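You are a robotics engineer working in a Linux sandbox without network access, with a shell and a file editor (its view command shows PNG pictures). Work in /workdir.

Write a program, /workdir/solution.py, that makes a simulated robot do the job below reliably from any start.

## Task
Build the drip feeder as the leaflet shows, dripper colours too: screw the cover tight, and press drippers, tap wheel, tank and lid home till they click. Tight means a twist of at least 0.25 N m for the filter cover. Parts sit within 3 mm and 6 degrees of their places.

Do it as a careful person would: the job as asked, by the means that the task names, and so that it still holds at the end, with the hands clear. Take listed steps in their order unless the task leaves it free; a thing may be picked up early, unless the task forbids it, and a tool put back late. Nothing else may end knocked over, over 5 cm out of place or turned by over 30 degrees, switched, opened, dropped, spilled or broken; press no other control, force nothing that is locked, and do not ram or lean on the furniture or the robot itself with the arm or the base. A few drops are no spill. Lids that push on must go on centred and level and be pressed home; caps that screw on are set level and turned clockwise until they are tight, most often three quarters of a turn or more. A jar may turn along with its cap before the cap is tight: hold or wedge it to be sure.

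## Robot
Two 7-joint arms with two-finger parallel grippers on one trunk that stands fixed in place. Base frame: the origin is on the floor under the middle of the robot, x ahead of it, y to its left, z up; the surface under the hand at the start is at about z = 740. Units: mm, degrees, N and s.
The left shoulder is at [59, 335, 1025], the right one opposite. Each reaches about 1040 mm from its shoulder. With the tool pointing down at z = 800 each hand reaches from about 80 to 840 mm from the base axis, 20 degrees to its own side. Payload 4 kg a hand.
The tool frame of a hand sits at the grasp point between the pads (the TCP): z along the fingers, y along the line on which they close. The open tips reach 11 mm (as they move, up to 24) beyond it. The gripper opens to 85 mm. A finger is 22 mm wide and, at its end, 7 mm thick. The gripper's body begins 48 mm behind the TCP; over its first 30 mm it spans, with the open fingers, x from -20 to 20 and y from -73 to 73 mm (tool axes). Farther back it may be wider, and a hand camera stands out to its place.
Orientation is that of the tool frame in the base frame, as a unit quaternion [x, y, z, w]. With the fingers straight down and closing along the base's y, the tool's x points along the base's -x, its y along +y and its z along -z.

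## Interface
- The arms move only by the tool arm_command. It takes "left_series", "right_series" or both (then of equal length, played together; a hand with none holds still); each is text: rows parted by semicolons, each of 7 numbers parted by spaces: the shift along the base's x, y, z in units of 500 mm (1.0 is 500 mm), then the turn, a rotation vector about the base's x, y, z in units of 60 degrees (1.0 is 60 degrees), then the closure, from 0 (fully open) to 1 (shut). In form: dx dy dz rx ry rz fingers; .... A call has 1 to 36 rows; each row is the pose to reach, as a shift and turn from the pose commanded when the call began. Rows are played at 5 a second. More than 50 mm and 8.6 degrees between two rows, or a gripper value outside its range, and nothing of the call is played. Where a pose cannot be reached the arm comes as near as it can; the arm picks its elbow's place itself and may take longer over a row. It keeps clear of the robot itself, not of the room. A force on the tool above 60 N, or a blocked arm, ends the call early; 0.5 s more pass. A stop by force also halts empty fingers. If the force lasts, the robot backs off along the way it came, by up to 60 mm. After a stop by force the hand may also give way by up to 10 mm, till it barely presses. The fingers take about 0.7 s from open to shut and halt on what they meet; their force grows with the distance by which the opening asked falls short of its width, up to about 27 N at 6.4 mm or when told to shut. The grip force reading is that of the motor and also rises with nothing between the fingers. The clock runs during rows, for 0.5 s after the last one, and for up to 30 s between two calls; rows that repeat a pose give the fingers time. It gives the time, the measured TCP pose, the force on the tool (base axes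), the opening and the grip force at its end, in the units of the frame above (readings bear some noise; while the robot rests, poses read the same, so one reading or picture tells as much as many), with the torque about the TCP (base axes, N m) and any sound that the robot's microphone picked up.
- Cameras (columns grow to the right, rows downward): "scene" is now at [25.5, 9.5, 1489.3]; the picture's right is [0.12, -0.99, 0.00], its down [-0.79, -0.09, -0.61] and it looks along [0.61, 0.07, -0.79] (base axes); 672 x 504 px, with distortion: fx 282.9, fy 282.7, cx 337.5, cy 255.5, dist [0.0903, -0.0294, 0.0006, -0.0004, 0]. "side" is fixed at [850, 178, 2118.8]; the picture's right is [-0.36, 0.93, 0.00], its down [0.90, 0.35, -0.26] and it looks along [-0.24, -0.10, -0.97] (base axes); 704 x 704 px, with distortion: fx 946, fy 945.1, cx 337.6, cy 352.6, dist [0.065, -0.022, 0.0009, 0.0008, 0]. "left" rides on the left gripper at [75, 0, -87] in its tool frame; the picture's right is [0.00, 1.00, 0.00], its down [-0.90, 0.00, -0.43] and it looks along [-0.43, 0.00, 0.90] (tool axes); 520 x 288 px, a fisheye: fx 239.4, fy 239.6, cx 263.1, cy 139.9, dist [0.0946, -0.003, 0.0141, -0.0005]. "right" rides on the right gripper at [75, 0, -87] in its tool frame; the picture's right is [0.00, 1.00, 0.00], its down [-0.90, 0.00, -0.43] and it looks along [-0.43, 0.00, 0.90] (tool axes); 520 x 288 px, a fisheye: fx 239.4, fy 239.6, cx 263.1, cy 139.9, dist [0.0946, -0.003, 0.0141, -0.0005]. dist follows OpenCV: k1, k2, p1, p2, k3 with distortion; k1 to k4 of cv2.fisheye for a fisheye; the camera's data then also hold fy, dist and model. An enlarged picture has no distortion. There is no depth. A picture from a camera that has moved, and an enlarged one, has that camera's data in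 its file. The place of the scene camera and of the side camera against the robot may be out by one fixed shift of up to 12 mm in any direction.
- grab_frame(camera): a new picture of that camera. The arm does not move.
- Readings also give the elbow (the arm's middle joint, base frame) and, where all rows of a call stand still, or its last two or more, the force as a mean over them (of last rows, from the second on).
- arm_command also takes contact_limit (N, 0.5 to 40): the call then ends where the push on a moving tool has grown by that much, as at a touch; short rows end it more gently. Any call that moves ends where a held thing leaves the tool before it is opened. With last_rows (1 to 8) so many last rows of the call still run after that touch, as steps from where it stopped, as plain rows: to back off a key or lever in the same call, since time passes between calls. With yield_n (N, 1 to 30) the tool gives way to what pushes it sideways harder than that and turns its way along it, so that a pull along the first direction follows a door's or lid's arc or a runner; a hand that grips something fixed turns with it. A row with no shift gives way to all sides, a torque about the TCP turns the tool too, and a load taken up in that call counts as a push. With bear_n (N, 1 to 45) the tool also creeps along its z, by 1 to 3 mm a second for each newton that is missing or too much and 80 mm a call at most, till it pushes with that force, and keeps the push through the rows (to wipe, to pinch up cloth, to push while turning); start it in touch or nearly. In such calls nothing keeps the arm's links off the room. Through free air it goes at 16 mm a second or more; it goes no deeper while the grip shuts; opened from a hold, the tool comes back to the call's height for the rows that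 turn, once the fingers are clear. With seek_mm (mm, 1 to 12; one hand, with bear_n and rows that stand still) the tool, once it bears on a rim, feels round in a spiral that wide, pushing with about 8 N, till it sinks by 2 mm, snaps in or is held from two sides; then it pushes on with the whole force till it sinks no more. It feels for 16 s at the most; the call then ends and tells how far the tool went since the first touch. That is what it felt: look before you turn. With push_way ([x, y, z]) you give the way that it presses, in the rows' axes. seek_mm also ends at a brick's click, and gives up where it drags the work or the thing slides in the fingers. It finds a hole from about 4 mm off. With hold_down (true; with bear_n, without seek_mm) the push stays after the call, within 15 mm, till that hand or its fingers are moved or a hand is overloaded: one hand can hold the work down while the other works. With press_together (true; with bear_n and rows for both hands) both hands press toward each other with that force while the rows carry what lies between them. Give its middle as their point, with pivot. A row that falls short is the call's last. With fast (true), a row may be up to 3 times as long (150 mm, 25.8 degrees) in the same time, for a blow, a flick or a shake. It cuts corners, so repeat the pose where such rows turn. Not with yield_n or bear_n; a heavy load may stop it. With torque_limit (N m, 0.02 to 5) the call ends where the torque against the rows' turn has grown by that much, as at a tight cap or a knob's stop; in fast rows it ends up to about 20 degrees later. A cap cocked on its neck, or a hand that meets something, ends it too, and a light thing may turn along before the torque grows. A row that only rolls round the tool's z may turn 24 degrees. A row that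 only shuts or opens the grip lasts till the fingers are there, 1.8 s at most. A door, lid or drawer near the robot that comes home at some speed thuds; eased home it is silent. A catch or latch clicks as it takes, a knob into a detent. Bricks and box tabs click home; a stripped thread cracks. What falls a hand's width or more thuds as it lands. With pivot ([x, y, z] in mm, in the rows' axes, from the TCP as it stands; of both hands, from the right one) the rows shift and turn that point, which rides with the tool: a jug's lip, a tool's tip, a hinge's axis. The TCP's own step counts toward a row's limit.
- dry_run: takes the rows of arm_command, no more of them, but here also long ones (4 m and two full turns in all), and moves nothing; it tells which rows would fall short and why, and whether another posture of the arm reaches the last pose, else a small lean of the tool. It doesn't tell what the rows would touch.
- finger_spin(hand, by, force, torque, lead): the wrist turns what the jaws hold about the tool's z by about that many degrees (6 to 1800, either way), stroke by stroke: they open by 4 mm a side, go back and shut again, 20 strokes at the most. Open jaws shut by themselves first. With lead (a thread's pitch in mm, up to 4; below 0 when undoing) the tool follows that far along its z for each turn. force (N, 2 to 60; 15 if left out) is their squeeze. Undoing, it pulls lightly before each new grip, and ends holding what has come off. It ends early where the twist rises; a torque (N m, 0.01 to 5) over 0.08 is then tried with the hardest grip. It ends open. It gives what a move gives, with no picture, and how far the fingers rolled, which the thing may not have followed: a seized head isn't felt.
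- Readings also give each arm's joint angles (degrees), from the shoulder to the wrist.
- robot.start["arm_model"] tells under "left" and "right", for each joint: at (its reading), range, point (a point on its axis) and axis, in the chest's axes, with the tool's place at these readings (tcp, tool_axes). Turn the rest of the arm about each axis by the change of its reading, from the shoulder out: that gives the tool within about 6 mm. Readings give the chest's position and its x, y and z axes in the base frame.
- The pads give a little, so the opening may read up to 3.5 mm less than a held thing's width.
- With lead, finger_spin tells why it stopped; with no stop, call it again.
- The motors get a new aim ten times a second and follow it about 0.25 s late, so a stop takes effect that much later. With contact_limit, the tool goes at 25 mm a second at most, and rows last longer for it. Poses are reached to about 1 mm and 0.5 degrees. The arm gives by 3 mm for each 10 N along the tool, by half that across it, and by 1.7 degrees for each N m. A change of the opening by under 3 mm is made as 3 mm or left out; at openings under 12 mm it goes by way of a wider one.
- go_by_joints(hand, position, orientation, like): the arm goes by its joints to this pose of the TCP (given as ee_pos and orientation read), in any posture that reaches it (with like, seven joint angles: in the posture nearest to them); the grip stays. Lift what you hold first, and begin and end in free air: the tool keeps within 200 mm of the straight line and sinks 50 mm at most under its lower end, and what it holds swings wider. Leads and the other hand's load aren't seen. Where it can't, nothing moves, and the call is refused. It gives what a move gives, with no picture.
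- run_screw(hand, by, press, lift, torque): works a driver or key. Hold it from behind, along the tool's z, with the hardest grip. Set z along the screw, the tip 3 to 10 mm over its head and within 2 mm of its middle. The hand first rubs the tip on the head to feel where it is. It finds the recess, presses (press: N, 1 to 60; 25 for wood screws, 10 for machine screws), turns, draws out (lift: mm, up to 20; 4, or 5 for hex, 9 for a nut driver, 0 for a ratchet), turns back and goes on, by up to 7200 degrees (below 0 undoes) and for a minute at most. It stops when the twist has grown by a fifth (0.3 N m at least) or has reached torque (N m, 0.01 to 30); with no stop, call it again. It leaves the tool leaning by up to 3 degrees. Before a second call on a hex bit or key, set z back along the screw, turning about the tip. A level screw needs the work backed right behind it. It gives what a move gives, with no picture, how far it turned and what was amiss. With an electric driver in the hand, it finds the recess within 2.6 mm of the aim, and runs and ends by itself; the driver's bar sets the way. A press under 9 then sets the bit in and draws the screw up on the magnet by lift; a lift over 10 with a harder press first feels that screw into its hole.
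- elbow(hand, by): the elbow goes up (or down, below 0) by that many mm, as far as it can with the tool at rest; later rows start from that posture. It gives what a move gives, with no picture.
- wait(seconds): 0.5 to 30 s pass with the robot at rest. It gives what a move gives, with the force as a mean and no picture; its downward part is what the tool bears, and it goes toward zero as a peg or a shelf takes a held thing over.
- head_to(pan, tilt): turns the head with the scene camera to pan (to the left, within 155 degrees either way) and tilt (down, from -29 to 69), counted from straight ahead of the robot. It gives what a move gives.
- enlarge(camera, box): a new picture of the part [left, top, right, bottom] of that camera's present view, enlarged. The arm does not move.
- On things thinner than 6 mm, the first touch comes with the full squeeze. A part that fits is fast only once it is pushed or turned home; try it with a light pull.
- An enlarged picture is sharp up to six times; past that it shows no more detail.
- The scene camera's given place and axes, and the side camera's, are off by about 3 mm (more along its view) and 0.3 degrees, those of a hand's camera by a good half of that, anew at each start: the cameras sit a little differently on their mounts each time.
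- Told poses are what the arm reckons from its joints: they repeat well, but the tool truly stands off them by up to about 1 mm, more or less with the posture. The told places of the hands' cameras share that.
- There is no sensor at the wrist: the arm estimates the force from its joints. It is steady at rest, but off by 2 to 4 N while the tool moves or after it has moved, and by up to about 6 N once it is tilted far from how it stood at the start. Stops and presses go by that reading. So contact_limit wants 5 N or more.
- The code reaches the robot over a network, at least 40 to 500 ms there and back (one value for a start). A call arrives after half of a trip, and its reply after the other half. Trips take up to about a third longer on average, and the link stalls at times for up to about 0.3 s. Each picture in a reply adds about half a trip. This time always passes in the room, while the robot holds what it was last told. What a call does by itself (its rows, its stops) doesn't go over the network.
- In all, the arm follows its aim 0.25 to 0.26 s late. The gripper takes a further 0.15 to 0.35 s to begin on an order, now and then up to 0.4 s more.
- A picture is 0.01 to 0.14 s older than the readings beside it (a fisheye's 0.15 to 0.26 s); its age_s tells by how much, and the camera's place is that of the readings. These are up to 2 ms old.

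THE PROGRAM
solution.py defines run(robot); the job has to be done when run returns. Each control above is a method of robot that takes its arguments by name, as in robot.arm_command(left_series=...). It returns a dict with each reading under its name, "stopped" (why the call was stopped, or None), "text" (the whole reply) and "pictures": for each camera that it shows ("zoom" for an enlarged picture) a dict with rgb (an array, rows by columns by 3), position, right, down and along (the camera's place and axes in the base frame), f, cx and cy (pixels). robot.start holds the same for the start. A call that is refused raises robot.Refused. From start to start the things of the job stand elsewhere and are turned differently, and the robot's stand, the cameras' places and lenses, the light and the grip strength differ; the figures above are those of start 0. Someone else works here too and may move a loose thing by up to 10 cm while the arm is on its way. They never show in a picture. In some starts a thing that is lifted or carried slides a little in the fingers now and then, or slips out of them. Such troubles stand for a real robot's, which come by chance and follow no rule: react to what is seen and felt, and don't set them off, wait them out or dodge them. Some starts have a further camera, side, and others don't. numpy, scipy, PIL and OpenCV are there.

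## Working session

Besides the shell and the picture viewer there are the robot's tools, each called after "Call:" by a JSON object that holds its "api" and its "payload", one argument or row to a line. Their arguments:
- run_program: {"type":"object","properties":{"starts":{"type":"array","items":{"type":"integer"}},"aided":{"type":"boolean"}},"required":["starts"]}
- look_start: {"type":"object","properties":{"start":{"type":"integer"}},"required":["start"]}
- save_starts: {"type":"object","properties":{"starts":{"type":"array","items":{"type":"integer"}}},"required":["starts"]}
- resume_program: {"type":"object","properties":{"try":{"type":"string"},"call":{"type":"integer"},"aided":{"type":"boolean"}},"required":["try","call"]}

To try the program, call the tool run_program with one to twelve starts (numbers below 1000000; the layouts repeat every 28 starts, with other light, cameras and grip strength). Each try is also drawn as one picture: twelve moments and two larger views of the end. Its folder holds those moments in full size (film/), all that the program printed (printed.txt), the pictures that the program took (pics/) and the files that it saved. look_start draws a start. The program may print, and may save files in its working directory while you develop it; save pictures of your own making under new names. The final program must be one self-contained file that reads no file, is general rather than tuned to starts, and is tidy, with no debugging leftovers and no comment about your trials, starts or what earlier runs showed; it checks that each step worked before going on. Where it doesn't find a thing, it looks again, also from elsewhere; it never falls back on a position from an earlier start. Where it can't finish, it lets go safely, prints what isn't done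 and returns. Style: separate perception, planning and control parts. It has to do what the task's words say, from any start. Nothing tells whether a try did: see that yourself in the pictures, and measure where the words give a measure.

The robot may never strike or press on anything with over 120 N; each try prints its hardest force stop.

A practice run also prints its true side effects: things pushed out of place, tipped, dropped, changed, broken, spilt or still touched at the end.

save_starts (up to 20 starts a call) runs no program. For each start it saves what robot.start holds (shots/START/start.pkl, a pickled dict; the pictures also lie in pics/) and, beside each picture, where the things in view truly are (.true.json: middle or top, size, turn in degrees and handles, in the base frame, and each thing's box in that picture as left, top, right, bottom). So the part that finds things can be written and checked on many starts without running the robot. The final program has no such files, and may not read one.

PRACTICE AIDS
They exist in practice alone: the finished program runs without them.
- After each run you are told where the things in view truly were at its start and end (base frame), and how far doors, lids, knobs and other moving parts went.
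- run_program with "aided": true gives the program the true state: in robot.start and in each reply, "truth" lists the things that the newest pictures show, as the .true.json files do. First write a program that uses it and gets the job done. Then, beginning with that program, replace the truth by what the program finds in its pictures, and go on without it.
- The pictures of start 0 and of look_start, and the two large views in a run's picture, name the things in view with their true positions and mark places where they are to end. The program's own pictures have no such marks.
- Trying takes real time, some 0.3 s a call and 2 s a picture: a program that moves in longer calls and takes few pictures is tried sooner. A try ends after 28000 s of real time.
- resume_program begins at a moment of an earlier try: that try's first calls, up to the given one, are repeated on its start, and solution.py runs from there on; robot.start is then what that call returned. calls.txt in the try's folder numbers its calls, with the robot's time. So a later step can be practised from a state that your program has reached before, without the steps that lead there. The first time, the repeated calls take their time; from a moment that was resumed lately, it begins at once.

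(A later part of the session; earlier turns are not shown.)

```bash
cd /workdir; cat src/d_kinematics.py src/e1_paths.py src/e2_grasps.py
```

```text
# ----------------------------------------------------------------------------------------
# Planning: arm kinematics
# ----------------------------------------------------------------------------------------

class ArmModel:
    """Forward and inverse kinematics of one 7-joint arm (roll and pitch joints by turns)."""

    SWIVELS = np.arange(-10.0, 81.0, 15.0)   # elbow, outward from straight up
    BEST_SWIVEL = 30.0

    def __init__(self, model, chest):
        self.at = np.array(model["at"], float)
        self.limits = np.array(model["range"], float)
        self.points = chest.to_world(model["point"])
        self.axes = unit(np.array(model["axis"], float) @ chest.R.T)
        tool = Rotation.from_matrix(chest.R @ np.array(model["tool_axes"]).T).as_matrix()
        self.tool = Frame(chest.to_world(model["tcp"]), tool)
        tcp, axes, points, directions = (a[0] for a in self.forward(np.zeros((1, 7))))
        self.signs = np.sign(directions[:, 1] + directions[:, 2])
        self.zero_axes = axes
        self.shoulder = vec(*points[0, :2], points[1, 2])
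        self.upper, self.fore = points[3, 2] - points[1, 2], points[5, 2] - points[3, 2]
        self.hand = tcp[2] - points[5, 2]
        self.side = np.sign(self.shoulder[1])

    def forward(self, joints):
        """TCP, tool axes, joint points and joint axes for a stack of postures."""
        R = np.tile(np.eye(3), (len(joints), 1, 1))
        shift = np.zeros((len(joints), 3))
        points, directions = [], []
        for i in range(7):
            points.append(R @ self.points[i] + shift)
            directions.append(R @ self.axes[i])
            R = R @ turn(self.axes[i], joints[:, i] - self.at[i])
            shift = points[-1] - R @ self.points[i]
        return R @ self.tool.p + shift, R @ self.tool.R, np.stack(points, 1), np.stack(directions, 1)

    def pose(self, joints):
        p, R, _, _ = self.forward(joints[None])
        return Frame(p[0], R[0])

    def postures(self, p, R):
        """Closed-form postures [pose, choice, joint] and their costs (infinite if out of range)."""
        span = (p - self.hand * R[:, :, 2] - self.shoulder)[:, None]
        length = norm(span)[..., None]
        along = span / length
        outward = self.side * unit(cross(UP, along))
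        upward = self.side * cross(along, outward)
        reach = (self.upper ** 2 - self.fore ** 2 + length ** 2) / (2 * length)
        radius = np.sqrt(np.maximum(self.upper ** 2 - reach ** 2, 1e-6))
        swivel = np.radians(self.SWIVELS)[None, :, None]
        elbow = reach * along + radius * (np.cos(swivel) * upward + np.sin(swivel) * outward)

        def roll_pitch(direction):
            roll = np.degrees(np.arctan2(direction[..., 1], direction[..., 0])).ravel()
            pitch = angle_between(direction, UP).ravel()
            return roll, pitch, turn(UP, roll) @ turn(Y, pitch)

        q1, q2, shoulder = roll_pitch(elbow)
        q3, q4, bend = roll_pitch(np.einsum("nji,nj->ni", shoulder, (span - elbow).reshape(-1, 3)))
        wanted = np.repeat(R @ self.zero_axes.T, len(self.SWIVELS), 0)
        rest = (shoulder @ bend).transpose(0, 2, 1) @ wanted
        q5, q6, wrist = roll_pitch(rest[:, :, 2])
        last = wrist.transpose(0, 2, 1) @ rest
        q7 = np.degrees(np.arctan2(last[:, 1, 0], last[:, 0, 0]))
        plain = np.stack([q1, q2, q3, q4, q5, q6, q7], -1).reshape(len(p), -1, 7)
        flipped = plain * vec(1, 1, 1, 1, 1, -1, 1) + vec(0, 0, 0, 0, 180, 0, 180)
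        joints = (np.concatenate([plain, flipped], 1) * self.signs + 180) % 360 - 180
        costs = self.cost(joints, np.tile(self.SWIVELS, 2))
        return joints, np.where(length[..., 0] < self.upper + self.fore - 6, costs, np.inf)

    def swivel(self, joints):
        _, _, _, elbow, _, wrist, _ = self.forward(joints[None])[2][0] - self.shoulder
        outward = self.side * unit(cross(UP, wrist))
        return np.degrees(np.arctan2(elbow @ outward, self.side * elbow @ cross(unit(wrist), outward)))

    def cost(self, joints, swivel):
        """Grows near joint limits, an upright upper arm, a straight wrist and an odd elbow."""
        margin = np.minimum(joints - self.limits[:, 0], self.limits[:, 1] - joints)
        cost = 2 * (np.clip(1 - margin / 30, 0, 1) ** 2).sum(-1)
        cost += 2 * np.clip(1 - np.abs(joints[..., [1, 5]]) / 30, 0, 1).sum(-1)
        cost += ((swivel - self.BEST_SWIVEL) / 45) ** 2 + 0.7 * (joints[..., 5] < 0)
        return np.where(margin.min(-1) > 7, cost, np.inf)

    def best_posture(self, frame, near):
        """The best posture for a pose, seen from the posture `near`, and its cost."""
        joints, costs = (a[0] for a in self.postures(frame.p[None], frame.R[None]))
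        best = (costs + np.abs(joints - near).max(1) / 150).argmin()
        return joints[best], costs[best]

    def follow(self, joints, frame):
        """The posture next to `joints` that puts the tool at the frame, or None."""
        joints = joints.copy()
        for _ in range(25):
            p, R, points, directions = (a[0] for a in self.forward(joints[None]))
            error = np.r_[frame.p - p, 300 * np.radians(rotvec(frame.R @ R.T))]
            if norm(error) < 0.3:
                inside = (joints > self.limits[:, 0] + 2) & (joints < self.limits[:, 1] - 2)
                return joints if inside.all() else None
            jacobian = np.hstack([cross(directions, p - points), 300 * directions]).T
            step = jacobian.T @ np.linalg.solve(jacobian @ jacobian.T + 30 * np.eye(6), error)
            joints += np.degrees(step) * min(1, 0.25 / max(np.abs(step).max(), 1e-9))
        return None


# ----------------------------------------------------------------------------------------
# Planning: free space and paths
# ----------------------------------------------------------------------------------------

ARCHES = np.array([(0, 0, 0), (0, 0, 30), (0, 0, 70), (-40, 0, 120), (-100, 0, 60), (-120, 0, 180)], float)
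PATH_ROOM = 22.0   # the gap that a travelling hand keeps


def parking_place(side):
    return vec(380, 560 * side, 1000)


def obstacles(world, model, without=None):
    """The solids that this arm must keep off, the other, parked hand among them."""
    parked = Cylinder(parking_place(-model.side) + 200 * UP, UP, 220, 100)
    return world.solids(without) + [parked]


def clearance(solids, p, R, spheres, cap=30.0):
    """Least gap (up to `cap`) between the solids and spheres carried by each of the tool poses."""
    points = (spheres[:, :3] @ R.transpose(0, 2, 1) + p[:, None]).reshape(-1, 3)
    radii = np.tile(spheres[:, 3], len(p))
    gaps = np.full(len(points), cap)
    low, high = (points - radii[:, None]).min(0) - cap, (points + radii[:, None]).max(0) + cap
    for solid in solids:
        if (solid.centre + solid.extent > low).all() and (solid.centre - solid.extent < high).all():
            near = np.flatnonzero(points[:, 2] - radii - cap < solid.centre[2] + solid.extent[2])
            gaps[near] = np.minimum(gaps[near], solid.distance(points[near]) - radii[near])
    return gaps.reshape(len(p), -1).min(1)


def shortfall(value, wanted):
    """0 when a clearance is as wanted, 1 when there is none."""
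    return np.clip(1 - value / wanted, 0, None)


def part_spheres(part):
    """Spheres that enclose a part."""
    shape = part.shape
    heights = np.linspace(-1, 1, 5) * max(shape.half - shape.radius / 2, 0)
    return np.array([(*part.at(h), 1.15 * shape.radius) for h in heights])


def path_shares():
    """Along a fine path: how much of the way is done, and how much of the arch is risen."""
    share = np.linspace(0, 1, 121)
    return share * share * (3 - 2 * share), np.sin(np.pi / 2 * np.clip(np.minimum(share, 1 - share) / 0.3, 0, 1))


def straight_path(start, goal, long_way):
    """Tool poses of a straight travel that rolls the short or the long way round."""
    swing = align(start.R[:, 2], goal.R[:, 2])
    twist = rotvec(start.R.T @ swing.T @ goal.R)[2]
    twist -= 360 * np.sign(twist) * long_way
    travel, _ = path_shares()
    return start.p + np.outer(travel, goal.p - start.p), turns(np.outer(travel, rotvec(swing))) @ start.R @ turn(UP, travel * twist)


def joint_path(model, joints, end, start, goal):
    """Tool poses of a travel on which all joints move evenly."""
    travel, _ = path_shares()
    p, R, _, _ = model.forward(joints + np.outer(travel, end - joints))
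    p += np.outer(1 - travel, start.p - p[0]) + np.outer(travel, goal.p - p[-1])
    return p, turns(np.outer(1 - travel, rotvec(start.R @ R[0].T)) + np.outer(travel, rotvec(goal.R @ R[-1].T))) @ R


def space_rows(p, R, step=46.0, turn_step=8.2):
    """Pick from a fine path the poses that make rows of even length, gentler at both ends."""
    length = np.r_[0, np.cumsum(np.maximum(norm(np.diff(p, axis=0)) / step, turn_between(R[1:], R[:-1]) / turn_step))]
    ease = min(0.4, length[-1] / 3)
    marks = np.r_[np.linspace(ease, length[-1] - ease, int(np.ceil(length[-1] - 2 * ease)) + 1), length[-1]]
    at = np.interp(marks, length, np.arange(len(p)))
    before = np.minimum(at.astype(int), len(p) - 2)
    return [Frame(p[i] + s * (p[i + 1] - p[i]), turns(s * rotvec(R[i + 1] @ R[i].T)) @ R[i])
            for i, s in zip(before, at - before)]


class PathPlanner:
    """Finds clear ways that an arm can follow; `spheres` stand for its hand and what that holds."""

    def __init__(self, model, solids, spheres):
        self.model, self.solids, self.spheres = model, solids, spheres

    def gaps(self, p, R):
        return clearance(self.solids, p, R, self.spheres)

    def follow(self, joints, rows):
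        """The posture in which the rows leave the arm, or None if it cannot follow them."""
        for row in rows:
            joints = self.model.follow(joints, row)
            if joints is None:
                break
        return joints

    def arched(self, joints, p, R):
        """The rows of the lowest arch of a path that is clear and can be followed, and the posture at its end."""
        ends, tries = self.gaps(p[[0, -1]], R[[0, -1]]), 0
        for lift in ARCHES:
            raised = p + np.outer(path_shares()[1], lift)
            needed = np.minimum(ends[0] + norm(raised - p[0]) / 8, ends[1] + norm(raised - p[-1]) / 8) - 1
            if tries < 3 and (self.gaps(raised[::2], R[::2]) >= np.minimum(needed[::2], PATH_ROOM)).all():
                rows, tries = space_rows(raised, R), tries + 1
                posture = self.follow(joints, rows)
                if posture is not None:
                    return rows, posture
        return None, None

    def legs(self, joints, start, goal):
        """Direct ways into a fair posture as (rows, posture at the end), best first."""
        model, found = self.model, []
        end, fair = model.best_posture(goal, joints)
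        for path in (straight_path(start, goal, False), straight_path(start, goal, True),
                     joint_path(model, joints, end, start, goal)):
            rows, posture = self.arched(joints, *path)
            excess = model.cost(posture, model.swivel(posture)) - min(fair, 6) if rows else np.inf
            if excess < 3.5:
                found.append((excess + len(rows) / 15, rows, posture))
                if found[-1][0] < 2.2:
                    break
        return [leg[1:] for leg in sorted(found, key=lambda leg: leg[0])]

    def waypoints(self, start, goal):
        """Free poses to go by when there is no direct way: backed off from either end, then out in the open."""
        poses = [end.shifted(rise * UP - back * end.R[:, 2]) for back, rise in ((70, 30), (20, 110)) for end in (start, goal)]
        places = vec(500, 200 * self.model.side, 1020), vec(620, 380 * self.model.side, 1020)
        poses += [Frame(place, R) for place in places for R in (goal.R, start.R)]
        poses += [Frame(place, tool_axes(yaw, lean)) for lean in (0.0, 45.0, -45.0) for place in places
                  for yaw in (0.0, 90.0, 270.0, 180.0)]
        return [pose for pose in poses if self.gaps(pose.p[None], pose.R[None])[0] > 10]

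    def routes(self, joints, start, goal):
        """The rows of ways to the goal, the direct ones first."""
        for rows, _ in self.legs(joints, start, goal):
            yield rows
        for waypoint in self.waypoints(start, goal):
            for first, posture in self.legs(joints, start, waypoint):
                for second, _ in self.legs(posture, waypoint, goal):
                    yield first + second

    def way_out(self, joints, start):
        """The straight shift that best takes the hand clear of what it has let go."""
        shares, back = np.linspace(0.15, 1, 7), -start.R[:, 2]

        def merit(shift):
            gaps = self.gaps(start.p + np.outer(shares, shift), np.tile(start.R, (len(shares), 1, 1)))
            reachable = self.follow(joints, [start.shifted(shift * share) for share in shares[::3]]) is not None
            return 5 * min(gaps.min(), 3) + gaps[-1] + 30 * reachable

        inward = unit(self.model.shoulder - start.p)
        return max((60 * unit(way) for way in (back, back + UP, UP, UP + back + inward / 2, back + inward / 2)), key=merit)


# ----------------------------------------------------------------------------------------
# Planning: grasps
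# ----------------------------------------------------------------------------------------

STANDOFF = 70.0     # how far back from a grasp the hand stops to look
HOVER = 22.0        # how far above its mate's rim a part is held to be lined up
FINGER_ROOM = 3.0   # how far each finger opens to let go
ROOMS = ((8.0, 0.0), (5.0, 0.5), (2.8, 1.5))   # gaps for the open fingers beside a part, and their costs
AZIMUTHS = np.arange(0.0, 360.0, 10.0)


@dataclass(eq=False)
class Holds:
    """Ways to hold a part by its sides, all with the same lean of the tool from the part's axis."""
    lean: float
    width: float
    middles: np.ndarray   # of the part, in the tool frame
    costs: np.ndarray

    def poses(self, part):
        """Tool places [hold, azimuth] and tool axes [azimuth], all round the part's axis."""
        R = np.array([*basis(part.axis), part.axis]).T @ turn(UP, AZIMUTHS) @ tool_axes(0.0, self.lean)
        return part.centre - (R @ self.middles.T).transpose(2, 0, 1), R

    def only(self, chosen):
        return replace(self, middles=self.middles[chosen], costs=self.costs[chosen])


@dataclass
class Grasp:
    """Which arm takes a part and where, how wide it opens for it, and where it takes it to."""
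    arm: object
    part: Part
    tool: Frame
    width: float
    opening: float
    goal: Frame
    seat: Part   # None if the part is only laid out in the open
    cost: float

    @property
    def standoff(self):
        return self.tool.shifted(-STANDOFF * self.tool.R[:, 2])


@cache
def list_holds(shape):
    """Holds with enough of the pads on the part and nothing else of the gripper near it, best first."""
    groups = {}
    leans = (-55.0, -45.0, -35.0, -24.0, -12.0, 0.0, 10.0, 20.0, 32.0, 45.0, 57.0, 67.0, 77.0, 87.0)
    for (low, high, band_cost), lean in itertools.product(FITTINGS[shape].bands, leans):
        width, axis = shape.width_at((low + high) / 2), turn(Y, -lean) @ -UP
        tip, spheres = Gripper.tip(width), Gripper.spheres(width + 4)
        for aside, depth in itertools.product((-7, -3.5, 0, 3.5, 7), (0.5, 2, 4, 6, 9, 13)):
            middle = vec(aside, 0, tip - depth) - axis * (low + high) / 2
            line = middle + np.linspace(low, high, 24)[:, None] * axis
            contact = np.clip(np.minimum(11 - np.abs(line[:, 0]), tip - line[:, 2]) / 4, 0, 1).mean() * (high - low)
            solids = Part(shape, "", middle, axis).solids()
            if contact > 3 and clearance(solids, np.zeros((1, 3)), np.eye(3)[None], spheres)[0] > 1.2:
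                cost = band_cost + 3 * shortfall(contact, min(high - low, 14)) + abs(aside) / 14
                groups.setdefault((lean, width), []).append((middle, cost + max(lean / 60, -lean / 30)))
    holds = [Holds(*key, *map(np.array, zip(*group))) for key, group in groups.items()]
    return sorted(holds, key=lambda group: group.costs.min())


def list_pinches(part):
    """Poses in which level fingers close on two opposite spots of a part: (cost, pose, width), best first."""
    rims = np.array(part.hulls()).reshape(-1, 2, 24, 3)
    points = np.vstack([(rims[:, 0] + share * (rims[:, 1] - rims[:, 0])).reshape(-1, 3) for share in np.linspace(0, 1, 11)])
    pinches = []
    for yaw, lean in itertools.product(AZIMUTHS, (0.0, 20.0, -20.0, 40.0, -40.0, 55.0, 68.0)):
        R = tool_axes(yaw, lean)
        local = (points - part.centre) @ R
        for aside, depth in itertools.product((0, -4, 4, -7, 7), (3, 5, 7.5)):
            between = local[(np.abs(local[:, 0] - aside) < 11) & (local[:, 2] < depth)]
            low, high = (between[np.abs(between[:, 1] - end) < 0.3].mean(0)
                         for end in (between[:, 1].min(), between[:, 1].max()))
            width, middle, skew = high[1] - low[1], (low + high) / 2, angle_between(high - low, Y)
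            inset = min(min(11 - abs(spot[0] - aside), depth - spot[2]) for spot in (low, high))
            if width < 72 and skew < 55 and inset > 0.5:
                cost = skew / 12 + max(skew - 35, 0) / 3 + norm(middle[::2]) / 8 + 3 * shortfall(inset, 5) + abs(lean) / 40
                pinches.append((cost, Frame(part.centre + R @ vec(aside, middle[1], depth - Gripper.tip(width)), R), width))
    return sorted(pinches, key=lambda pinch: pinch[0])


def resting_cost(shape, axis):
    """How far a part that is let go with its axis like this is from resting in a handy way."""
    tilt = angle_between(axis, UP)
    lying = np.abs(tilt - 90) / 15
    if shape.long:
        return lying if shape.peg else np.minimum(lying, (90 - np.abs(tilt - 90)) / 5)
    return np.where(tilt < 65, tilt / 15, 5 + np.maximum(tilt - 90, 0) / 4)


class GraspPlanner:
    """Weighs the ways in which one arm can move one part: by room for the hand, posture and the way to go.

    With `close`, the hand is at the part already and is to turn only a little.
    """

    def __init__(self, world, arm, part, close=False):
        self.world, self.arm, self.part, self.close = world, arm, part, close
        self.solids = obstacles(world, arm.model, without=part)

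    def finger_costs(self, p, R, width, room):
        spheres = np.vstack([Gripper.finger_spheres(opening) for opening in (width, min(width + 2 * room, 85))])
        gaps, cloth = clearance(self.solids, p, R, spheres, 4.0), clearance(self.world.heaps, p, R, spheres, 8.0)
        return np.where(gaps > 0.7, 3 * shortfall(gaps, 4) ** 2 + np.minimum(3 * shortfall(cloth, 8), 9), np.inf)

    def hand_costs(self, p, R, back, first):
        """Costs of reaching these poses and those `back` from them, and the postures that it takes.

        `first` tells that they are the next poses that the arm goes to.
        """
        gaps, cloth = (np.minimum(*(clearance(solids, one, R, Gripper.body_spheres(), 20.0) for one in (p, p + back)))
                       for solids in (self.solids, self.world.heaps))
        costs = np.where(gaps > 6, 3 * shortfall(gaps, 20) ** 2 + np.minimum(2 * shortfall(cloth, 20), 9), np.inf)
        for pose in self.world.shunned:
            costs += 2.5 * (norm(p - pose.p) < 30) * (turn_between(R, pose.R) < 25)
        (joints, there), (_, before) = self.arm.model.postures(p, R), self.arm.model.postures(p + back, R)
        worst = np.maximum(there, before) + first * np.abs(joints - self.arm.joints).max(-1) / (40 if self.close else 200)
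        return costs + worst.min(1), joints[np.arange(len(p)), worst.argmin(1)]

    def rate(self, p, R, back, width, rooms, first=False):
        """For tool places [hold, way] and axes [way]: costs, the best gaps for the fingers, and postures [way]."""
        hand, joints = self.hand_costs(p.mean(0), R, back, first)
        costs, gaps = np.full(p.shape[:2], np.inf), np.zeros(p.shape[:2])
        holds, ways = np.nonzero(np.isfinite(hand) & np.ones((len(p), 1), bool))
        for room, extra in rooms[::-1]:
            if len(holds):
                cost = hand[ways] + extra + self.finger_costs(p[holds, ways], R[ways], width, room)
                better = cost < costs[holds, ways]
                holds, ways = holds[better], ways[better]
                costs[holds, ways], gaps[holds, ways] = cost[better], room
        return costs, gaps, joints

    def rate_taking(self, p, R, width):
        costs, gaps, joints = self.rate(p, R, -STANDOFF * R[:, :, 2], width, ROOMS, first=True)
        return costs, np.minimum(width + 2 * gaps, 85), joints

    def rate_leaving(self, p, R, rise, width, first=False):
        costs, _, joints = self.rate(p, R, (rise + HOVER) * UP, width, [(FINGER_ROOM, 0.0)], first)
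        return costs, joints

    def suits(self, R):
        """Which of these tool axes are worth weighing."""
        return turn_between(R, self.arm.tool.R) < 22 if self.close else R[..., 2, 2] < 0.2

    def fitting(self, bound):
        """The best grasp that brings the part to its seat in one go, if it costs under `bound`."""
        part, best = self.part, None
        seat = next(seat for seat in self.world.seats if seat.kind == part.kind)
        ends = [part, replace(part, axis=-part.axis)] if part.shape is SCREEN else [part]
        for holds, part in itertools.product(list_holds(seat.shape), ends):
            if holds.costs.min() >= bound:
                break
            holds = holds.only(holds.costs < bound)
            p, R = holds.poses(part)
            ways = self.suits(R)
            if not ways.any():
                continue
            p, R = p[:, ways], R[ways]
            taking, openings, joints = self.rate_taking(p, R, holds.width)
            taking += holds.costs[:, None]
            chosen = np.flatnonzero(taking.min(1) < bound)
            if not len(chosen):
                continue
            goal_p, goal_R = holds.only(chosen).poses(seat)
            seating, goal_joints = self.rate_leaving(goal_p, goal_R, FITTINGS[seat.shape].entry, holds.width)
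            total = taking[chosen, :, None] + seating[:, None] + np.abs(joints[:, None] - goal_joints).max(-1) / 150
            h, a, b = np.unravel_index(total.argmin(), total.shape)
            if total[h, a, b] < bound:
                bound = total[h, a, b]
                best = Grasp(self.arm, part, Frame(p[chosen[h], a], R[a]), holds.width, openings[chosen[h], a],
                             Frame(goal_p[h, b], goal_R[b]), seat, bound)
        return best

    def seating(self, home, seat):
        """The best of the poses that `home` gives when turned round the seat, or None if none has room."""
        spins = turn(UP, AZIMUTHS)
        p, R = seat.centre + spins @ (home.p - seat.centre), spins @ home.R
        costs, _ = self.rate_leaving(p[None], R, FITTINGS[seat.shape].entry, self.arm.opening, first=True)
        return Frame(p[costs.argmin()], R[costs.argmin()]) if np.isfinite(costs.min()) else None

    @cached_property
    def open_place(self):
        """The nearest spot on the bare table that has room all round and is in easy reach."""
        spots = np.array([(x, y, TABLE_Z + 8) for x in range(390, 680, 15) for y in range(-480, 481, 15)], float)
        room = np.min([solid.distance(spots) for solid in self.solids[1:] + self.world.heaps], 0)
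        reach = norm((spots - self.arm.model.shoulder)[:, :2])
        costs = 12 * shortfall(room, self.part.shape.half + 45) + np.abs(reach - 450) / 150
        return spots[(costs + norm(spots - self.part.centre) / 200).argmin()]

    def laying(self, tool, joints, width):
        """The best pose in which to let go of the part, held as by `tool`, in the open, and its cost."""
        load, place = self.part.moved(tool.inverse()), self.open_place
        tipped = np.array([tool_axes(0.0, lean) for lean in np.arange(-48.0, 73.0, 12.0)])
        resting = resting_cost(load.shape, tipped @ load.axis)
        best = None, np.inf
        for i in np.argsort(resting):
            if resting[i] < best[1]:
                rise = 1.5 - ((np.vstack(load.hulls()) - load.centre) @ tipped[i].T)[:, 2].min()
                R = turn(UP, AZIMUTHS) @ tipped[i]
                p = vec(*place[:2], TABLE_Z + rise) - R @ load.centre
                p[:, 2] += max(1.5 - clearance(self.solids[:1], p[:1], R[:1], Gripper.finger_spheres(width))[0], 0)
                costs, postures = self.rate_leaving(p[None], R, 0, width)
                facing = R @ load.axis @ unit(self.arm.model.shoulder - place)
                costs = costs[0] + resting[i] + np.abs(joints - postures).max(-1) / 150 + 0.4 * (1 - facing)
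                if costs.min() < best[1]:
                    best = Frame(p[costs.argmin()], R[costs.argmin()]), costs.min()
        return best

    def shifting(self, bound):
        """The best grasp that takes the part out into the open and lays it down there, if it costs under `bound`."""
        best = None
        for cost, tool, width in list_pinches(self.part):
            p, R = tool.p[None], tool.R[None]
            if cost + 1 >= bound:
                break
            if not self.suits(tool.R) or np.isinf(self.finger_costs(p, R, width, ROOMS[-1][0])):
                continue
            taking, openings, joints = self.rate_taking(p[None], R, width)
            cost += taking[0, 0]
            if cost + 1 < bound:
                goal, laying = self.laying(tool, joints[0], width)
                if cost + laying < bound:
                    bound = cost + laying
                    best = Grasp(self.arm, self.part, tool, width, openings[0, 0], goal, None, bound)
        return best


def plan_screwing(world, arms, cover):
    """The arm, and its poses before and at the cover, that best screw it down; None if none reaches it."""
    R, best = turn(UP, AZIMUTHS) @ tool_axes(0.0), (np.inf, None)
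    place = cover.at(Gripper.tip(2 * COVER.radius) - 14)
    for arm, lean in itertools.product(arms, (0.0, 12.0)):
        leaning = turn(unit(cross(place - arm.model.shoulder, UP)), lean)
        before = place + leaning @ UP * 55
        planner = GraspPlanner(world, arm, cover)
        costs = lean / 6 + sum(planner.hand_costs(np.tile(p, (len(R), 1)), axes, 0 * UP, True)[0]
                               for p, axes in ((place, R), (before, leaning @ R)))
        if costs.min() < best[0]:
            best = costs.min(), (arm, Frame(before, leaning @ R[costs.argmin()]), Frame(place, R[costs.argmin()]))
    return best[1]


def plan_next_grasp(world, arms, patience):
    """The best grasp towards the next step of the leaflet, or None.

    A part goes straight to its seat if that is easy, and else into the open first.
    `patience` tells how often that has been done in vain.
    """
    planners = [GraspPlanner(world, arm, part) for part in world.loose if part.shape is world.seats[0].shape for arm in arms]
    for way, bound in ((GraspPlanner.fitting, 8.5 + 3 * patience), (GraspPlanner.shifting, 12),
                       (GraspPlanner.fitting, 25), (GraspPlanner.shifting, 35)):
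        best = None
        for planner in planners:
            best = way(planner, best.cost if best else bound) or best
        if best:
            return best
    return None
```

```bash
cd /workdir; cat src/f_control.py src/g_cell.py src/h_task.py
```

```text
# ----------------------------------------------------------------------------------------
# Control: the link to the robot, the cameras and the motions of one arm
# ----------------------------------------------------------------------------------------

class Trouble(Exception):
    """A step that did not work and may be tried again."""


class Link:
    """Calls the robot and keeps its newest readings."""

    def __init__(self, robot):
        self.robot = robot
        self.readings = dict(robot.start)
        self.clicks = 0

    def call(self, name, **arguments):
        try:
            reply = getattr(self.robot, name)(**arguments)
        except self.robot.Refused as refusal:
            raise Trouble(f"{name} was refused: {refusal}") from refusal
        self.readings.update(reply)
        self.clicks += bool(re.search(r"^heard:.*(snap|click)", reply["text"], re.MULTILINE))
        return reply


class Camera:
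    """Takes enlarged pictures. `correction` is how far it truly sits from its told place on its carrier."""

    def __init__(self, link, name, picture, carrier):
        self.link, self.name, self.carrier = link, name, carrier
        self.whole = View.of(picture)
        self.mount = carrier().inverse() @ self.whole.frame
        self.fisheye, self.distortion = picture.get("model") == "fisheye", picture.get("dist", (0, 0))[:2]
        self.correction = np.zeros(3)

    def pixels(self, points):
        """Where points show in the whole, distorted picture."""
        local = (self.carrier() @ self.mount).to_local(points)
        radius = norm(local[..., :2])[..., None] + 1e-9
        spread = np.arctan2(radius, local[..., 2:])
        spread = spread if self.fisheye else np.tan(np.minimum(spread, 0.95))
        bent = spread * (1 + self.distortion[0] * spread ** 2 + self.distortion[1] * spread ** 4)
        return self.whole.middle + self.whole.focal * bent * local[..., :2] / radius

    def enlarge(self, middle, half):
        half = half * min(1, *((self.whole.size / 2 - 0.1) / half))
        middle = np.clip(middle, half + 0.05, self.whole.size - half - 0.05)
        reply = self.link.call("enlarge", camera=self.name, box=np.r_[middle - half, middle + half].tolist())
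        view = View.of(reply["pictures"]["zoom"])
        view.frame = view.frame.shifted(self.carrier().R @ self.correction)
        return view

    def look(self, points):
        """A square picture that just holds these points."""
        pixels = self.pixels(points)
        return self.enlarge((pixels.min(0) + pixels.max(0)) / 2, np.full(2, max(*np.ptp(pixels, axis=0), 48) / 2))

    def scan(self, points, columns=3, rows=2):
        """A large picture of these points, put together from tiles."""
        pixels = np.clip(self.pixels(points), 0, self.whole.size)
        low, high = pixels.min(0), pixels.max(0)
        half = self.whole.size * (0.53 * (high - low) / (columns, rows) / self.whole.size).max()
        step = (high - low) / (columns, rows)
        return View.mosaic([self.enlarge(low + (vec(column, row) + 0.5) * step, half)
                            for row in range(rows) for column in range(columns)])


class Arm:
    """One arm with its gripper and its camera."""

    FULL_OPENING = 85.2
    MOST_ROWS = 34   # of a call's 36, two are kept for coming to rest

    def __init__(self, link, name):
        self.link, self.name = link, name
        chest = Frame(vec(*link.readings["chest position"]), np.array(link.readings["chest axes"]).T)
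        self.model = ArmModel(link.readings["arm_model"][name], chest)
        self.camera = Camera(link, name, link.robot.start["pictures"][name], lambda: self.tool)
        self.asked_opening = self.FULL_OPENING
        self.load = None   # the part in the fingers, in the tool frame

    def reading(self, key):
        return np.array(self.link.readings[f"{self.name}_{key}"], float)

    @property
    def tool(self):
        return Frame(self.reading("ee_pos"), Rotation.from_quat(self.reading("orientation")).as_matrix())

    @property
    def joints(self):
        return self.reading("joint angles")

    @property
    def opening(self):
        return float(self.reading("opening"))

    @property
    def gripper(self):
        return Gripper(self.tool, self.opening)

    @property
    def holding(self):
        return self.load is not None and self.opening > self.asked_opening + 1

    @property
    def held(self):
        return self.load.moved(self.tool)

    def series(self, poses):
        """The rows that lead through these poses, as the argument of a call."""
        tool, closure = self.tool, 1 - self.asked_opening / self.FULL_OPENING
        rows = [(*(pose.p - tool.p) / 500, *rotvec(pose.R @ tool.R.T) / 60, closure) for pose in poses]
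        return {f"{self.name}_series": ";".join(" ".join(f"{v:.6f}" for v in row) for row in rows)}

    def one_call(self, poses):
        """As many of the poses as one call can hold: its turns count from its start, up to half a turn."""
        angles = turn_between(np.array([pose.R for pose in poses[:self.MOST_ROWS]]), self.tool.R)
        return poses[:np.argmax(np.r_[angles > 165, True])]

    def can_play(self, poses):
        return "fall short" not in self.link.call("dry_run", **self.series(self.one_call(poses)))["text"]

    def play(self, poses, **options):
        """One call. A stop is trouble unless the options ask for one; then it is told."""
        stopped = self.link.call("arm_command", **self.series(poses), **options)["stopped"]
        if stopped and not options:
            raise Trouble(f"the {self.name} arm was {stopped}")
        if self.load is not None and not self.holding:
            raise Trouble(f"the {self.load.name} is not in the fingers")
        return bool(stopped)

    def move(self, target, step=25.0, **options):
        """Go straight to a pose, `step` mm a row, easing out at the end."""
        shift, spin = target.p - self.tool.p, rotvec(target.R @ self.tool.R.T)
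        count = int(np.clip(np.ceil(max(norm(shift) / step, norm(spin) / 6)), 1, self.MOST_ROWS))
        shares = np.r_[np.arange(1, count) / count, 1 - 0.3 / count, 1]
        return self.play([Frame(self.tool.p + s * shift, turns(s * spin) @ self.tool.R) for s in shares], **options)

    def shift(self, by, step=25.0, **options):
        return self.move(self.tool.shifted(by), step, **options)

    def press(self, force, **options):
        self.play([self.tool] * 8, bear_n=force, push_way=[0, 0, -1], **options)

    def set_fingers(self, opening):
        self.asked_opening = float(np.clip(opening, 0, self.FULL_OPENING))
        self.play([self.tool] * 3)

    def release(self, opening):
        self.load = None
        self.set_fingers(opening)

    def spin(self, degrees, torque, pitch):
        """Turn a cap clockwise; tells how far the fingers rolled and whether the twist rose to `torque`."""
        text = self.link.call("finger_spin", hand=self.name, by=degrees, force=60, torque=torque, lead=pitch)["text"]
        self.asked_opening = self.opening
        rolled = re.search(r"fingers rolled: (-?[\d.]+)", text)
        return float(rolled[1]) if rolled else 0.0, "rose to the torque asked for" in text


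# ----------------------------------------------------------------------------------------
# Control: moving about the table and looking at it
# ----------------------------------------------------------------------------------------

SURVEY_CORNERS = np.array([(380, -650, TABLE_Z), (380, 700, TABLE_Z), (340, 0, TABLE_Z), (1060, 0, 1010)])
CUBE = np.vstack([np.eye(3), -np.eye(3)])


class Workcell:
    """Both arms and the head, and what they have found out about the table."""

    def __init__(self, robot):
        self.link = Link(robot)
        self.arms = [Arm(self.link, name) for name in ("left", "right")]
        self.head = None
        self.world = None
        self.doubted = []   # parts that a close look did not find where they were thought to be

    def path_planner(self, arm):
        spheres = [Gripper.spheres(arm.opening), part_spheres(arm.load) if arm.load else Gripper.finger_spheres(arm.asked_opening)]
        solids = obstacles(self.world, arm.model) + self.world.heaps if self.world else []
        return PathPlanner(arm.model, solids, np.vstack(spheres))

    def travel(self, arm, goal):
        """Bring a hand to a pose by a clear way."""
        planner, rest = self.path_planner(arm), []
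        for _ in range(8):
            routes = itertools.chain([rest] if rest else [], planner.routes(arm.joints, arm.tool, goal))
            rows = next(filter(arm.can_play, itertools.islice(routes, 12)), None)
            if rows is None:
                break
            batch = arm.one_call(rows)
            arm.play(batch + 2 * batch[-1:])
            rest = rows[len(batch):]
            if not rest and arm.tool.is_near(goal, 4, 3):
                return
        raise Trouble(f"the {arm.name} hand finds no clear way")

    def withdraw(self, arm):
        arm.shift(self.path_planner(arm).way_out(arm.joints, arm.tool), 12)

    def park(self, arm):
        place = parking_place(arm.model.side)
        if norm(arm.tool.p - place) > 20:
            goals = [Frame(place, tool_axes(yaw)) for yaw in AZIMUTHS]
            rated = [arm.model.best_posture(goal, arm.joints) for goal in goals]
            self.travel(arm, goals[np.argmin([cost + np.abs(joints - arm.joints).max() / 100 for joints, cost in rated])])

    def make_room(self, working=None):
        """Park the arms that are not the working one."""
        for arm in self.arms:
            if arm is not working:
                self.park(arm)

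    def visit(self, arm, pose, opening):
        self.make_room(arm)
        arm.asked_opening = opening
        self.travel(arm, pose)

    def calibrate(self, arm):
        """Find out where a hand's camera truly sits, against one background or another."""
        for place in (parking_place(arm.model.side), vec(450, 250 * arm.model.side, 1000)):
            arm.asked_opening = 60
            self.travel(arm, Frame(place, arm.tool.R))
            view = arm.camera.look(arm.tool.to_world([(0, -45, 0), (0, 45, 0), (0, 0, 20)]))
            error = find_camera_error(view, arm.gripper)
            if error is not None:
                arm.camera.correction = error
                return

    def overview(self, pan):
        """A large picture of the whole table from the head."""
        self.make_room()
        self.link.call("head_to", pan=pan, tilt=50)
        picture = self.link.call("grab_frame", camera="scene")["pictures"]["scene"]
        self.head = Camera(self.link, "scene", picture, lambda: Frame(np.zeros(3), np.eye(3)))
        return self.head.scan(SURVEY_CORNERS)

    def get_bearings(self):
        """Find the fixtures, what the leaflet asks for, and the parts."""
        self.world = None
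        for arm in self.arms:
            self.calibrate(arm)
        for pan in (0, 15, -15):
            view = self.overview(pan)
            board, feeder, leaflet = find_fixtures(view)
            if min(board.score, feeder.score, leaflet.score) > LEAST_SCORE:
                break
        else:
            raise Trouble("the board, the feeder's base or the leaflet is not to be seen")
        self.world = World(board, feeder, leaflet)
        self.locate_feeder()
        self.head.correction = self.world.feeder.centre - feeder.centre
        motion = Frame(self.head.correction, np.eye(3))
        view.frame = motion @ view.frame
        world = self.world = World(board.moved(motion), self.world.feeder, leaflet.moved(motion))
        colours = self.read_leaflet(view)
        world.seats = [Part(shape, COLOURS.get(shape) or colours[i], world.feeder.frame.to_world(place), UP)
                       for shape, fitting in FITTINGS.items() for i, place in enumerate(fitting.places)]
        world.loose = find_loose(view, world, world.missing(), False)
        world.heaps = find_heaps(view, world)

    def locate_feeder(self):
        """Measure the place of the feeder's base from close by."""
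        world, rough = self.world, self.world.feeder
        rise = max([200] + [part.centre[2] + part.shape.half + 80 - BOARD_Z for part in world.built])
        for arm in self.arms[::-1]:
            self.visit(arm, Frame(vec(*rough.centre[:2] - (20, 0), BOARD_Z + rise), tool_axes(180)), Arm.FULL_OPENING)
            view = arm.camera.look(rough.solids()[0].corners())
            feeder = find_fixture(view, Feeder, vec(*rough.centre[:2], BOARD_Z), 1)
            if feeder.score > 0.45:
                world.move_feeder(feeder)
                return
        raise Trouble("the feeder's base is not to be made out")

    def read_leaflet(self, view):
        """The dripper colours: from the overview, from a closer picture or with a hand's camera."""
        leaflet, arm = self.world.leaflet, self.arms[1]
        panel = leaflet.sheet.to_world([(0, 0, 0), (0, -leaflet.WIDTH / 2, 0), (0, -leaflet.WIDTH / 4, leaflet.LENGTH / 3)])
        colours = read_colour_order(view, leaflet)
        if colours is None:
            self.make_room()
            colours = read_colour_order(self.head.look(panel), leaflet)
        if colours is None:
            self.visit(arm, Frame(panel.mean(0) + (-170, 0, 170), tool_axes(180, -10)), Arm.FULL_OPENING)
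            colours = read_colour_order(arm.camera.look(panel), leaflet)
        if colours is None:
            raise Trouble("the leaflet's dripper colours are not to be read")
        return colours

    def survey(self):
        """Look at the whole table again."""
        self.make_room()
        world, view = self.world, self.head.scan(SURVEY_CORNERS)
        feeder = find_fixture(view, Feeder, world.feeder.centre, 2)
        moved = feeder.score > LEAST_SCORE and not feeder.frame.is_near(world.feeder.frame, 6, 3)
        if moved:
            world.move_feeder(feeder)
        world.take_in(find_loose(view, world, [seat.kind for seat in world.seats], hidden_by(view, solids_of(self.doubted))))
        world.heaps = find_heaps(view, world)
        if moved:
            self.locate_feeder()

    def sweep(self):
        """Look for the missing parts with the hands' cameras, from one place after another."""
        world = self.world
        for (x, yaw), arm, y in itertools.product(((470, 180), (640, 0)), self.arms, (110, 400)):
            if not world.missing():
                return
            place = vec(x, y * arm.model.side, 1030)
            self.visit(arm, Frame(place, tool_axes(yaw)), Arm.FULL_OPENING)
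            view = arm.camera.scan(vec(580, place[1], TABLE_Z) + CUBE * (250, 230, 0), 2, 2)
            world.loose += find_loose(view, world, world.missing(), hidden_by(view, arm.gripper.solids() + solids_of(world.loose), 3))

    def look_again(self, arm, part):
        """A loose part as a hand's camera finds it now."""
        view = arm.camera.look(part.centre + (part.shape.half + part.shape.radius + 15) * CUBE)
        self.world.forget(part)
        found = find_again(view, self.world, part, arm.gripper)
        if found is None:
            self.doubted.append(part)
            raise Trouble(f"the {part.name} is not where it was")
        self.world.loose.append(found)
        return found

    def look_at_load(self, arm):
        view = arm.camera.look(arm.held.centre + (arm.load.shape.size + 8) * CUBE)
        part = fit_held(view, arm.gripper, arm.held)
        if part is None:
            raise Trouble(f"the {arm.load.name} is not to be made out in the fingers")
        arm.load = part.moved(arm.tool.inverse())

    def look_at_seat(self, arm, seat):
        """The seat as this arm reckons it, from a look at the part's mate."""
        world = self.world
        blockers = arm.gripper.solids() + (arm.held.solids() if arm.load else [])
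        mates = world.built[-1:] if seat.shape in (SEAL, TANK, LID) else []
        for mate, span in [(mate, 45) for mate in mates] + [(world.feeder, 70), (world.feeder, 150)]:
            view = arm.camera.look(seat.at(-seat.shape.half) + span * CUBE)
            shift = fit_standing(view, world, mate, blockers)
            if shift is not None:
                return replace(seat, centre=seat.centre + shift * (1, 1, 0))
        raise Trouble("the feeder is not where it was")

    def look_at_seated(self, arm, seat):
        """How far (mm) a part that was let go sits from its seat, and how much (degrees) it leans."""
        view = arm.camera.look(seat.centre + (seat.shape.size + 35) * CUBE)
        blockers = arm.gripper.solids()
        shift = fit_standing(view, self.world, self.world.feeder, blockers + seat.solids())
        seat = seat if shift is None else replace(seat, centre=seat.centre + shift)
        others = [part for part in self.world.built if part.shape is not seat.shape]
        part = fit_seated(view, seat, blockers + self.world.floors() + solids_of(others))
        return (norm(part.centre - seat.centre), angle_between(part.axis, UP)) if part else (np.inf, np.inf)


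# ----------------------------------------------------------------------------------------
# Control: building the feeder
# ----------------------------------------------------------------------------------------

class Builder:
    """Takes the leaflet's steps one by one, checks each, and starts a step afresh after trouble."""

    MOST_ROUNDS, MOST_SETBACKS = 80, 16
    PITCH = 3.0                 # of the cover's thread
    SNUG, TIGHT = 0.4, 0.6      # twists (N m) that end its run down and its last pull

    def __init__(self, robot):
        self.cell = Workcell(robot)
        self.ready = False      # the table has been measured
        self.upset = False      # something went wrong, and the table has to be looked at again
        self.unscrewed = None   # the cover's seat, while the cover only rests on its thread
        self.patience = 0       # how often a part was shifted since one was last built in
        self.planned = []       # the tool poses of the attempt under way

    @property
    def world(self):
        return self.cell.world

    def undone(self):
        if not self.ready:
            return ["all of the feeder"]
        return ["tightening the filter cover"] * bool(self.unscrewed) + [seat.name for seat in self.world.seats]

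    def fetch(self, grasp):
        """Look at a part from close by and pick it up. Gives the grasp as made, or None if it no longer suits."""
        arm = grasp.arm
        self.cell.visit(arm, grasp.standoff, grasp.opening)
        planner = GraspPlanner(self.world, arm, self.cell.look_again(arm, grasp.part), close=True)
        grasp = (planner.fitting if grasp.seat else planner.shifting)(grasp.cost + 2)
        if grasp is None or not grasp.standoff.is_near(arm.tool, 30, 25):
            return None
        arm.asked_opening = grasp.opening
        arm.move(grasp.standoff)
        arm.move(grasp.tool.shifted(-30 * grasp.tool.R[:, 2]))
        if arm.move(grasp.tool, 5, contact_limit=8) and norm(arm.tool.p - grasp.tool.p) > 3:
            arm.move(grasp.standoff)
            raise Trouble(f"the fingers met something on their way to the {grasp.part.name}")
        arm.set_fingers(grasp.width - FITTINGS[grasp.part.shape].squeeze)
        if arm.opening < arm.asked_opening + 1:
            arm.move(grasp.standoff)
            raise Trouble(f"the fingers missed the {grasp.part.name}")
        self.world.forget(grasp.part)
        arm.load = grasp.part.moved(arm.tool.inverse())
        if grasp.seat:
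            arm.load.centre[1] = 0
        arm.shift(50 * UP, 15)
        return grasp

    def lay_down(self, arm, goal):
        self.cell.travel(arm, goal.shifted(HOVER * UP))
        arm.move(goal, 5, contact_limit=6)
        part = arm.held
        self.world.loose.append(part)
        arm.release(arm.opening + 16)
        self.cell.withdraw(arm)
        self.cell.look_again(arm, part)

    def line_up(self, arm, seat):
        """Bring the held part just over its mate. Gives the tool pose that would put it home."""
        entry = FITTINGS[seat.shape].entry
        for _ in range(4):
            self.cell.look_at_load(arm)
            part, target = arm.held, self.cell.look_at_seat(arm, seat)
            home = arm.tool.turned(align(part.axis, UP), part.centre).shifted(target.centre - part.centre)
            above = home.shifted((entry + 7) * UP)
            settled = arm.tool.is_near(above, 2, 4)
            if not arm.tool.is_near(home.shifted((arm.tool.p - home.p) * UP), 5, 10):
                home = GraspPlanner(self.world, arm, part, close=True).seating(home, target)
                if home is None:
                    raise Trouble(f"the {part.name} has slid too far in the fingers")
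                self.cell.travel(arm, home.shifted((entry + HOVER) * UP))
            else:
                arm.move(above, 8)
                if settled:
                    return home
        raise Trouble(f"the {seat.name} does not come to rest over its place")

    def insert(self, arm, home, fitting):
        """Lower the held part into its seat and press it home if it is to click. Tells whether it got there."""
        clicks = self.cell.link.clicks
        arm.move(home.shifted((fitting.thread - (6 if fitting.push else 2)) * UP), 2.5, contact_limit=6)
        if (arm.tool.p - home.p)[2] > fitting.thread + 3.5:
            arm.press(fitting.push or 9, seek_mm=4)
        for force in (fitting.push, fitting.push + 10):
            if fitting.push and self.cell.link.clicks == clicks and (arm.tool.p - home.p)[2] < 5:
                arm.press(force)
        deep = (arm.tool.p - home.p)[2] < fitting.thread + 3.5
        return deep and (self.cell.link.clicks > clicks or not fitting.push)

    def install(self, grasp):
        arm, seat, fitting = grasp.arm, grasp.seat, FITTINGS[grasp.seat.shape]
        hover = (fitting.entry + HOVER) * UP
        self.cell.travel(arm, grasp.goal.shifted(hover))
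        for _ in range(3):
            home = self.line_up(arm, seat)
            if self.insert(arm, home, fitting):
                break
            arm.move(home.shifted(hover), 8)
        else:
            raise Trouble(f"the {seat.name} does not go home")
        resting = replace(seat, centre=seat.centre + fitting.thread * UP)
        self.world.loose.append(resting)
        arm.release(grasp.width + 2 * FINGER_ROOM)
        self.cell.withdraw(arm)
        if not fitting.push:
            distance, lean = self.cell.look_at_seated(arm, resting)
            if distance > 3 or lean > 6:
                self.cell.look_again(arm, resting)
                raise Trouble(f"the {seat.name} does not sit right")
        self.world.forget(resting)
        self.world.seats.remove(seat)
        self.world.built.append(resting)
        self.unscrewed = seat if fitting.thread else None
        self.patience, self.cell.doubted, self.world.shunned = 0, [], []

    def screw_cover(self):
        cover = self.world.built[-1]
        plan = plan_screwing(self.world, self.cell.arms, cover)
        if plan is None:
            raise Trouble("no hand reaches the filter cover from above")
        arm, before, there = plan
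        self.planned = [before, there]
        self.cell.visit(arm, before, 2 * COVER.radius + 18)
        shift = self.cell.look_at_seat(arm, cover).centre - cover.centre
        if arm.move(there.shifted(shift), 5, contact_limit=8) and norm(arm.tool.p - there.p - shift) > 3:
            arm.move(before)
            raise Trouble("the fingers met something on their way to the filter cover")
        tight, left = False, 360 * (FITTINGS[COVER].thread / self.PITCH + 1.5)
        while not tight and left > 10:
            rolled, snug = arm.spin(left, self.SNUG, self.PITCH)
            tight, left = snug and rolled < 10, left - max(rolled, 30)
            if snug:
                arm.spin(20, self.TIGHT, self.PITCH)
        arm.move(before.shifted(shift), 12)
        home = replace(cover, centre=vec(*cover.centre[:2], self.unscrewed.centre[2]))
        distance, lean = self.cell.look_at_seated(arm, home)
        if not tight or distance > 4 or lean > 6:
            raise Trouble("the filter cover is not screwed down tight")
        self.world.built[-1], self.unscrewed = home, None

    def put_aside(self, arm):
        """Lay down in the open whatever a hand still holds."""
        if arm.holding:
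            goal, _ = GraspPlanner(self.world, arm, arm.held).laying(arm.tool, arm.joints, arm.opening)
            if goal is None:
                raise Trouble(f"there is no room to lay the {arm.load.name} down")
            self.planned = [goal]
            self.lay_down(arm, goal)
        arm.load = None

    def advance(self):
        """Do the next thing that is to be done."""
        self.planned = []
        if not self.ready:
            self.cell.get_bearings()
            self.ready, self.upset = True, False
        if self.upset:
            for arm in self.cell.arms:
                self.put_aside(arm)
            self.cell.survey()
            self.upset = False
        if self.unscrewed:
            self.screw_cover()
            return
        self.cell.sweep()
        grasp = plan_next_grasp(self.world, self.cell.arms, self.patience)
        if grasp is None:
            raise Trouble(f"the {self.world.seats[0].name} is not found, or not within reach")
        self.planned = [grasp.tool, grasp.goal]
        grasp = self.fetch(grasp)
        if grasp and grasp.seat:
            self.install(grasp)
        elif grasp:
            self.patience += 1
            self.lay_down(grasp.arm, grasp.goal)

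    def let_go(self, arm):
        """Free a hand for good: its load is lowered till it touches, and the hand is parked."""
        if arm.holding:
            arm.shift((TABLE_Z - arm.held.centre[2]) * UP, 5, contact_limit=6)
            self.world.loose.append(arm.held)
            arm.release(arm.opening + 16)
            self.cell.withdraw(arm)
        arm.load = None
        self.cell.park(arm)

    def build(self):
        setbacks = 0
        for _ in range(self.MOST_ROUNDS):
            if not self.undone() or setbacks >= self.MOST_SETBACKS:
                break
            try:
                self.advance()
            except Trouble as trouble:
                print(f"Setback: {trouble}.")
                setbacks, self.upset = setbacks + 1, True
                if self.ready:
                    self.world.shunned += self.planned
        for step, arm in itertools.product((self.put_aside, self.let_go), self.cell.arms):
            try:
                step(arm)
            except Trouble as trouble:
                print(f"While clearing the hands: {trouble}.")
        print(f"Not done: {', '.join(self.undone())}." if self.undone() else "The drip feeder is built.")


def run(robot):
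    Builder(robot).build()
```

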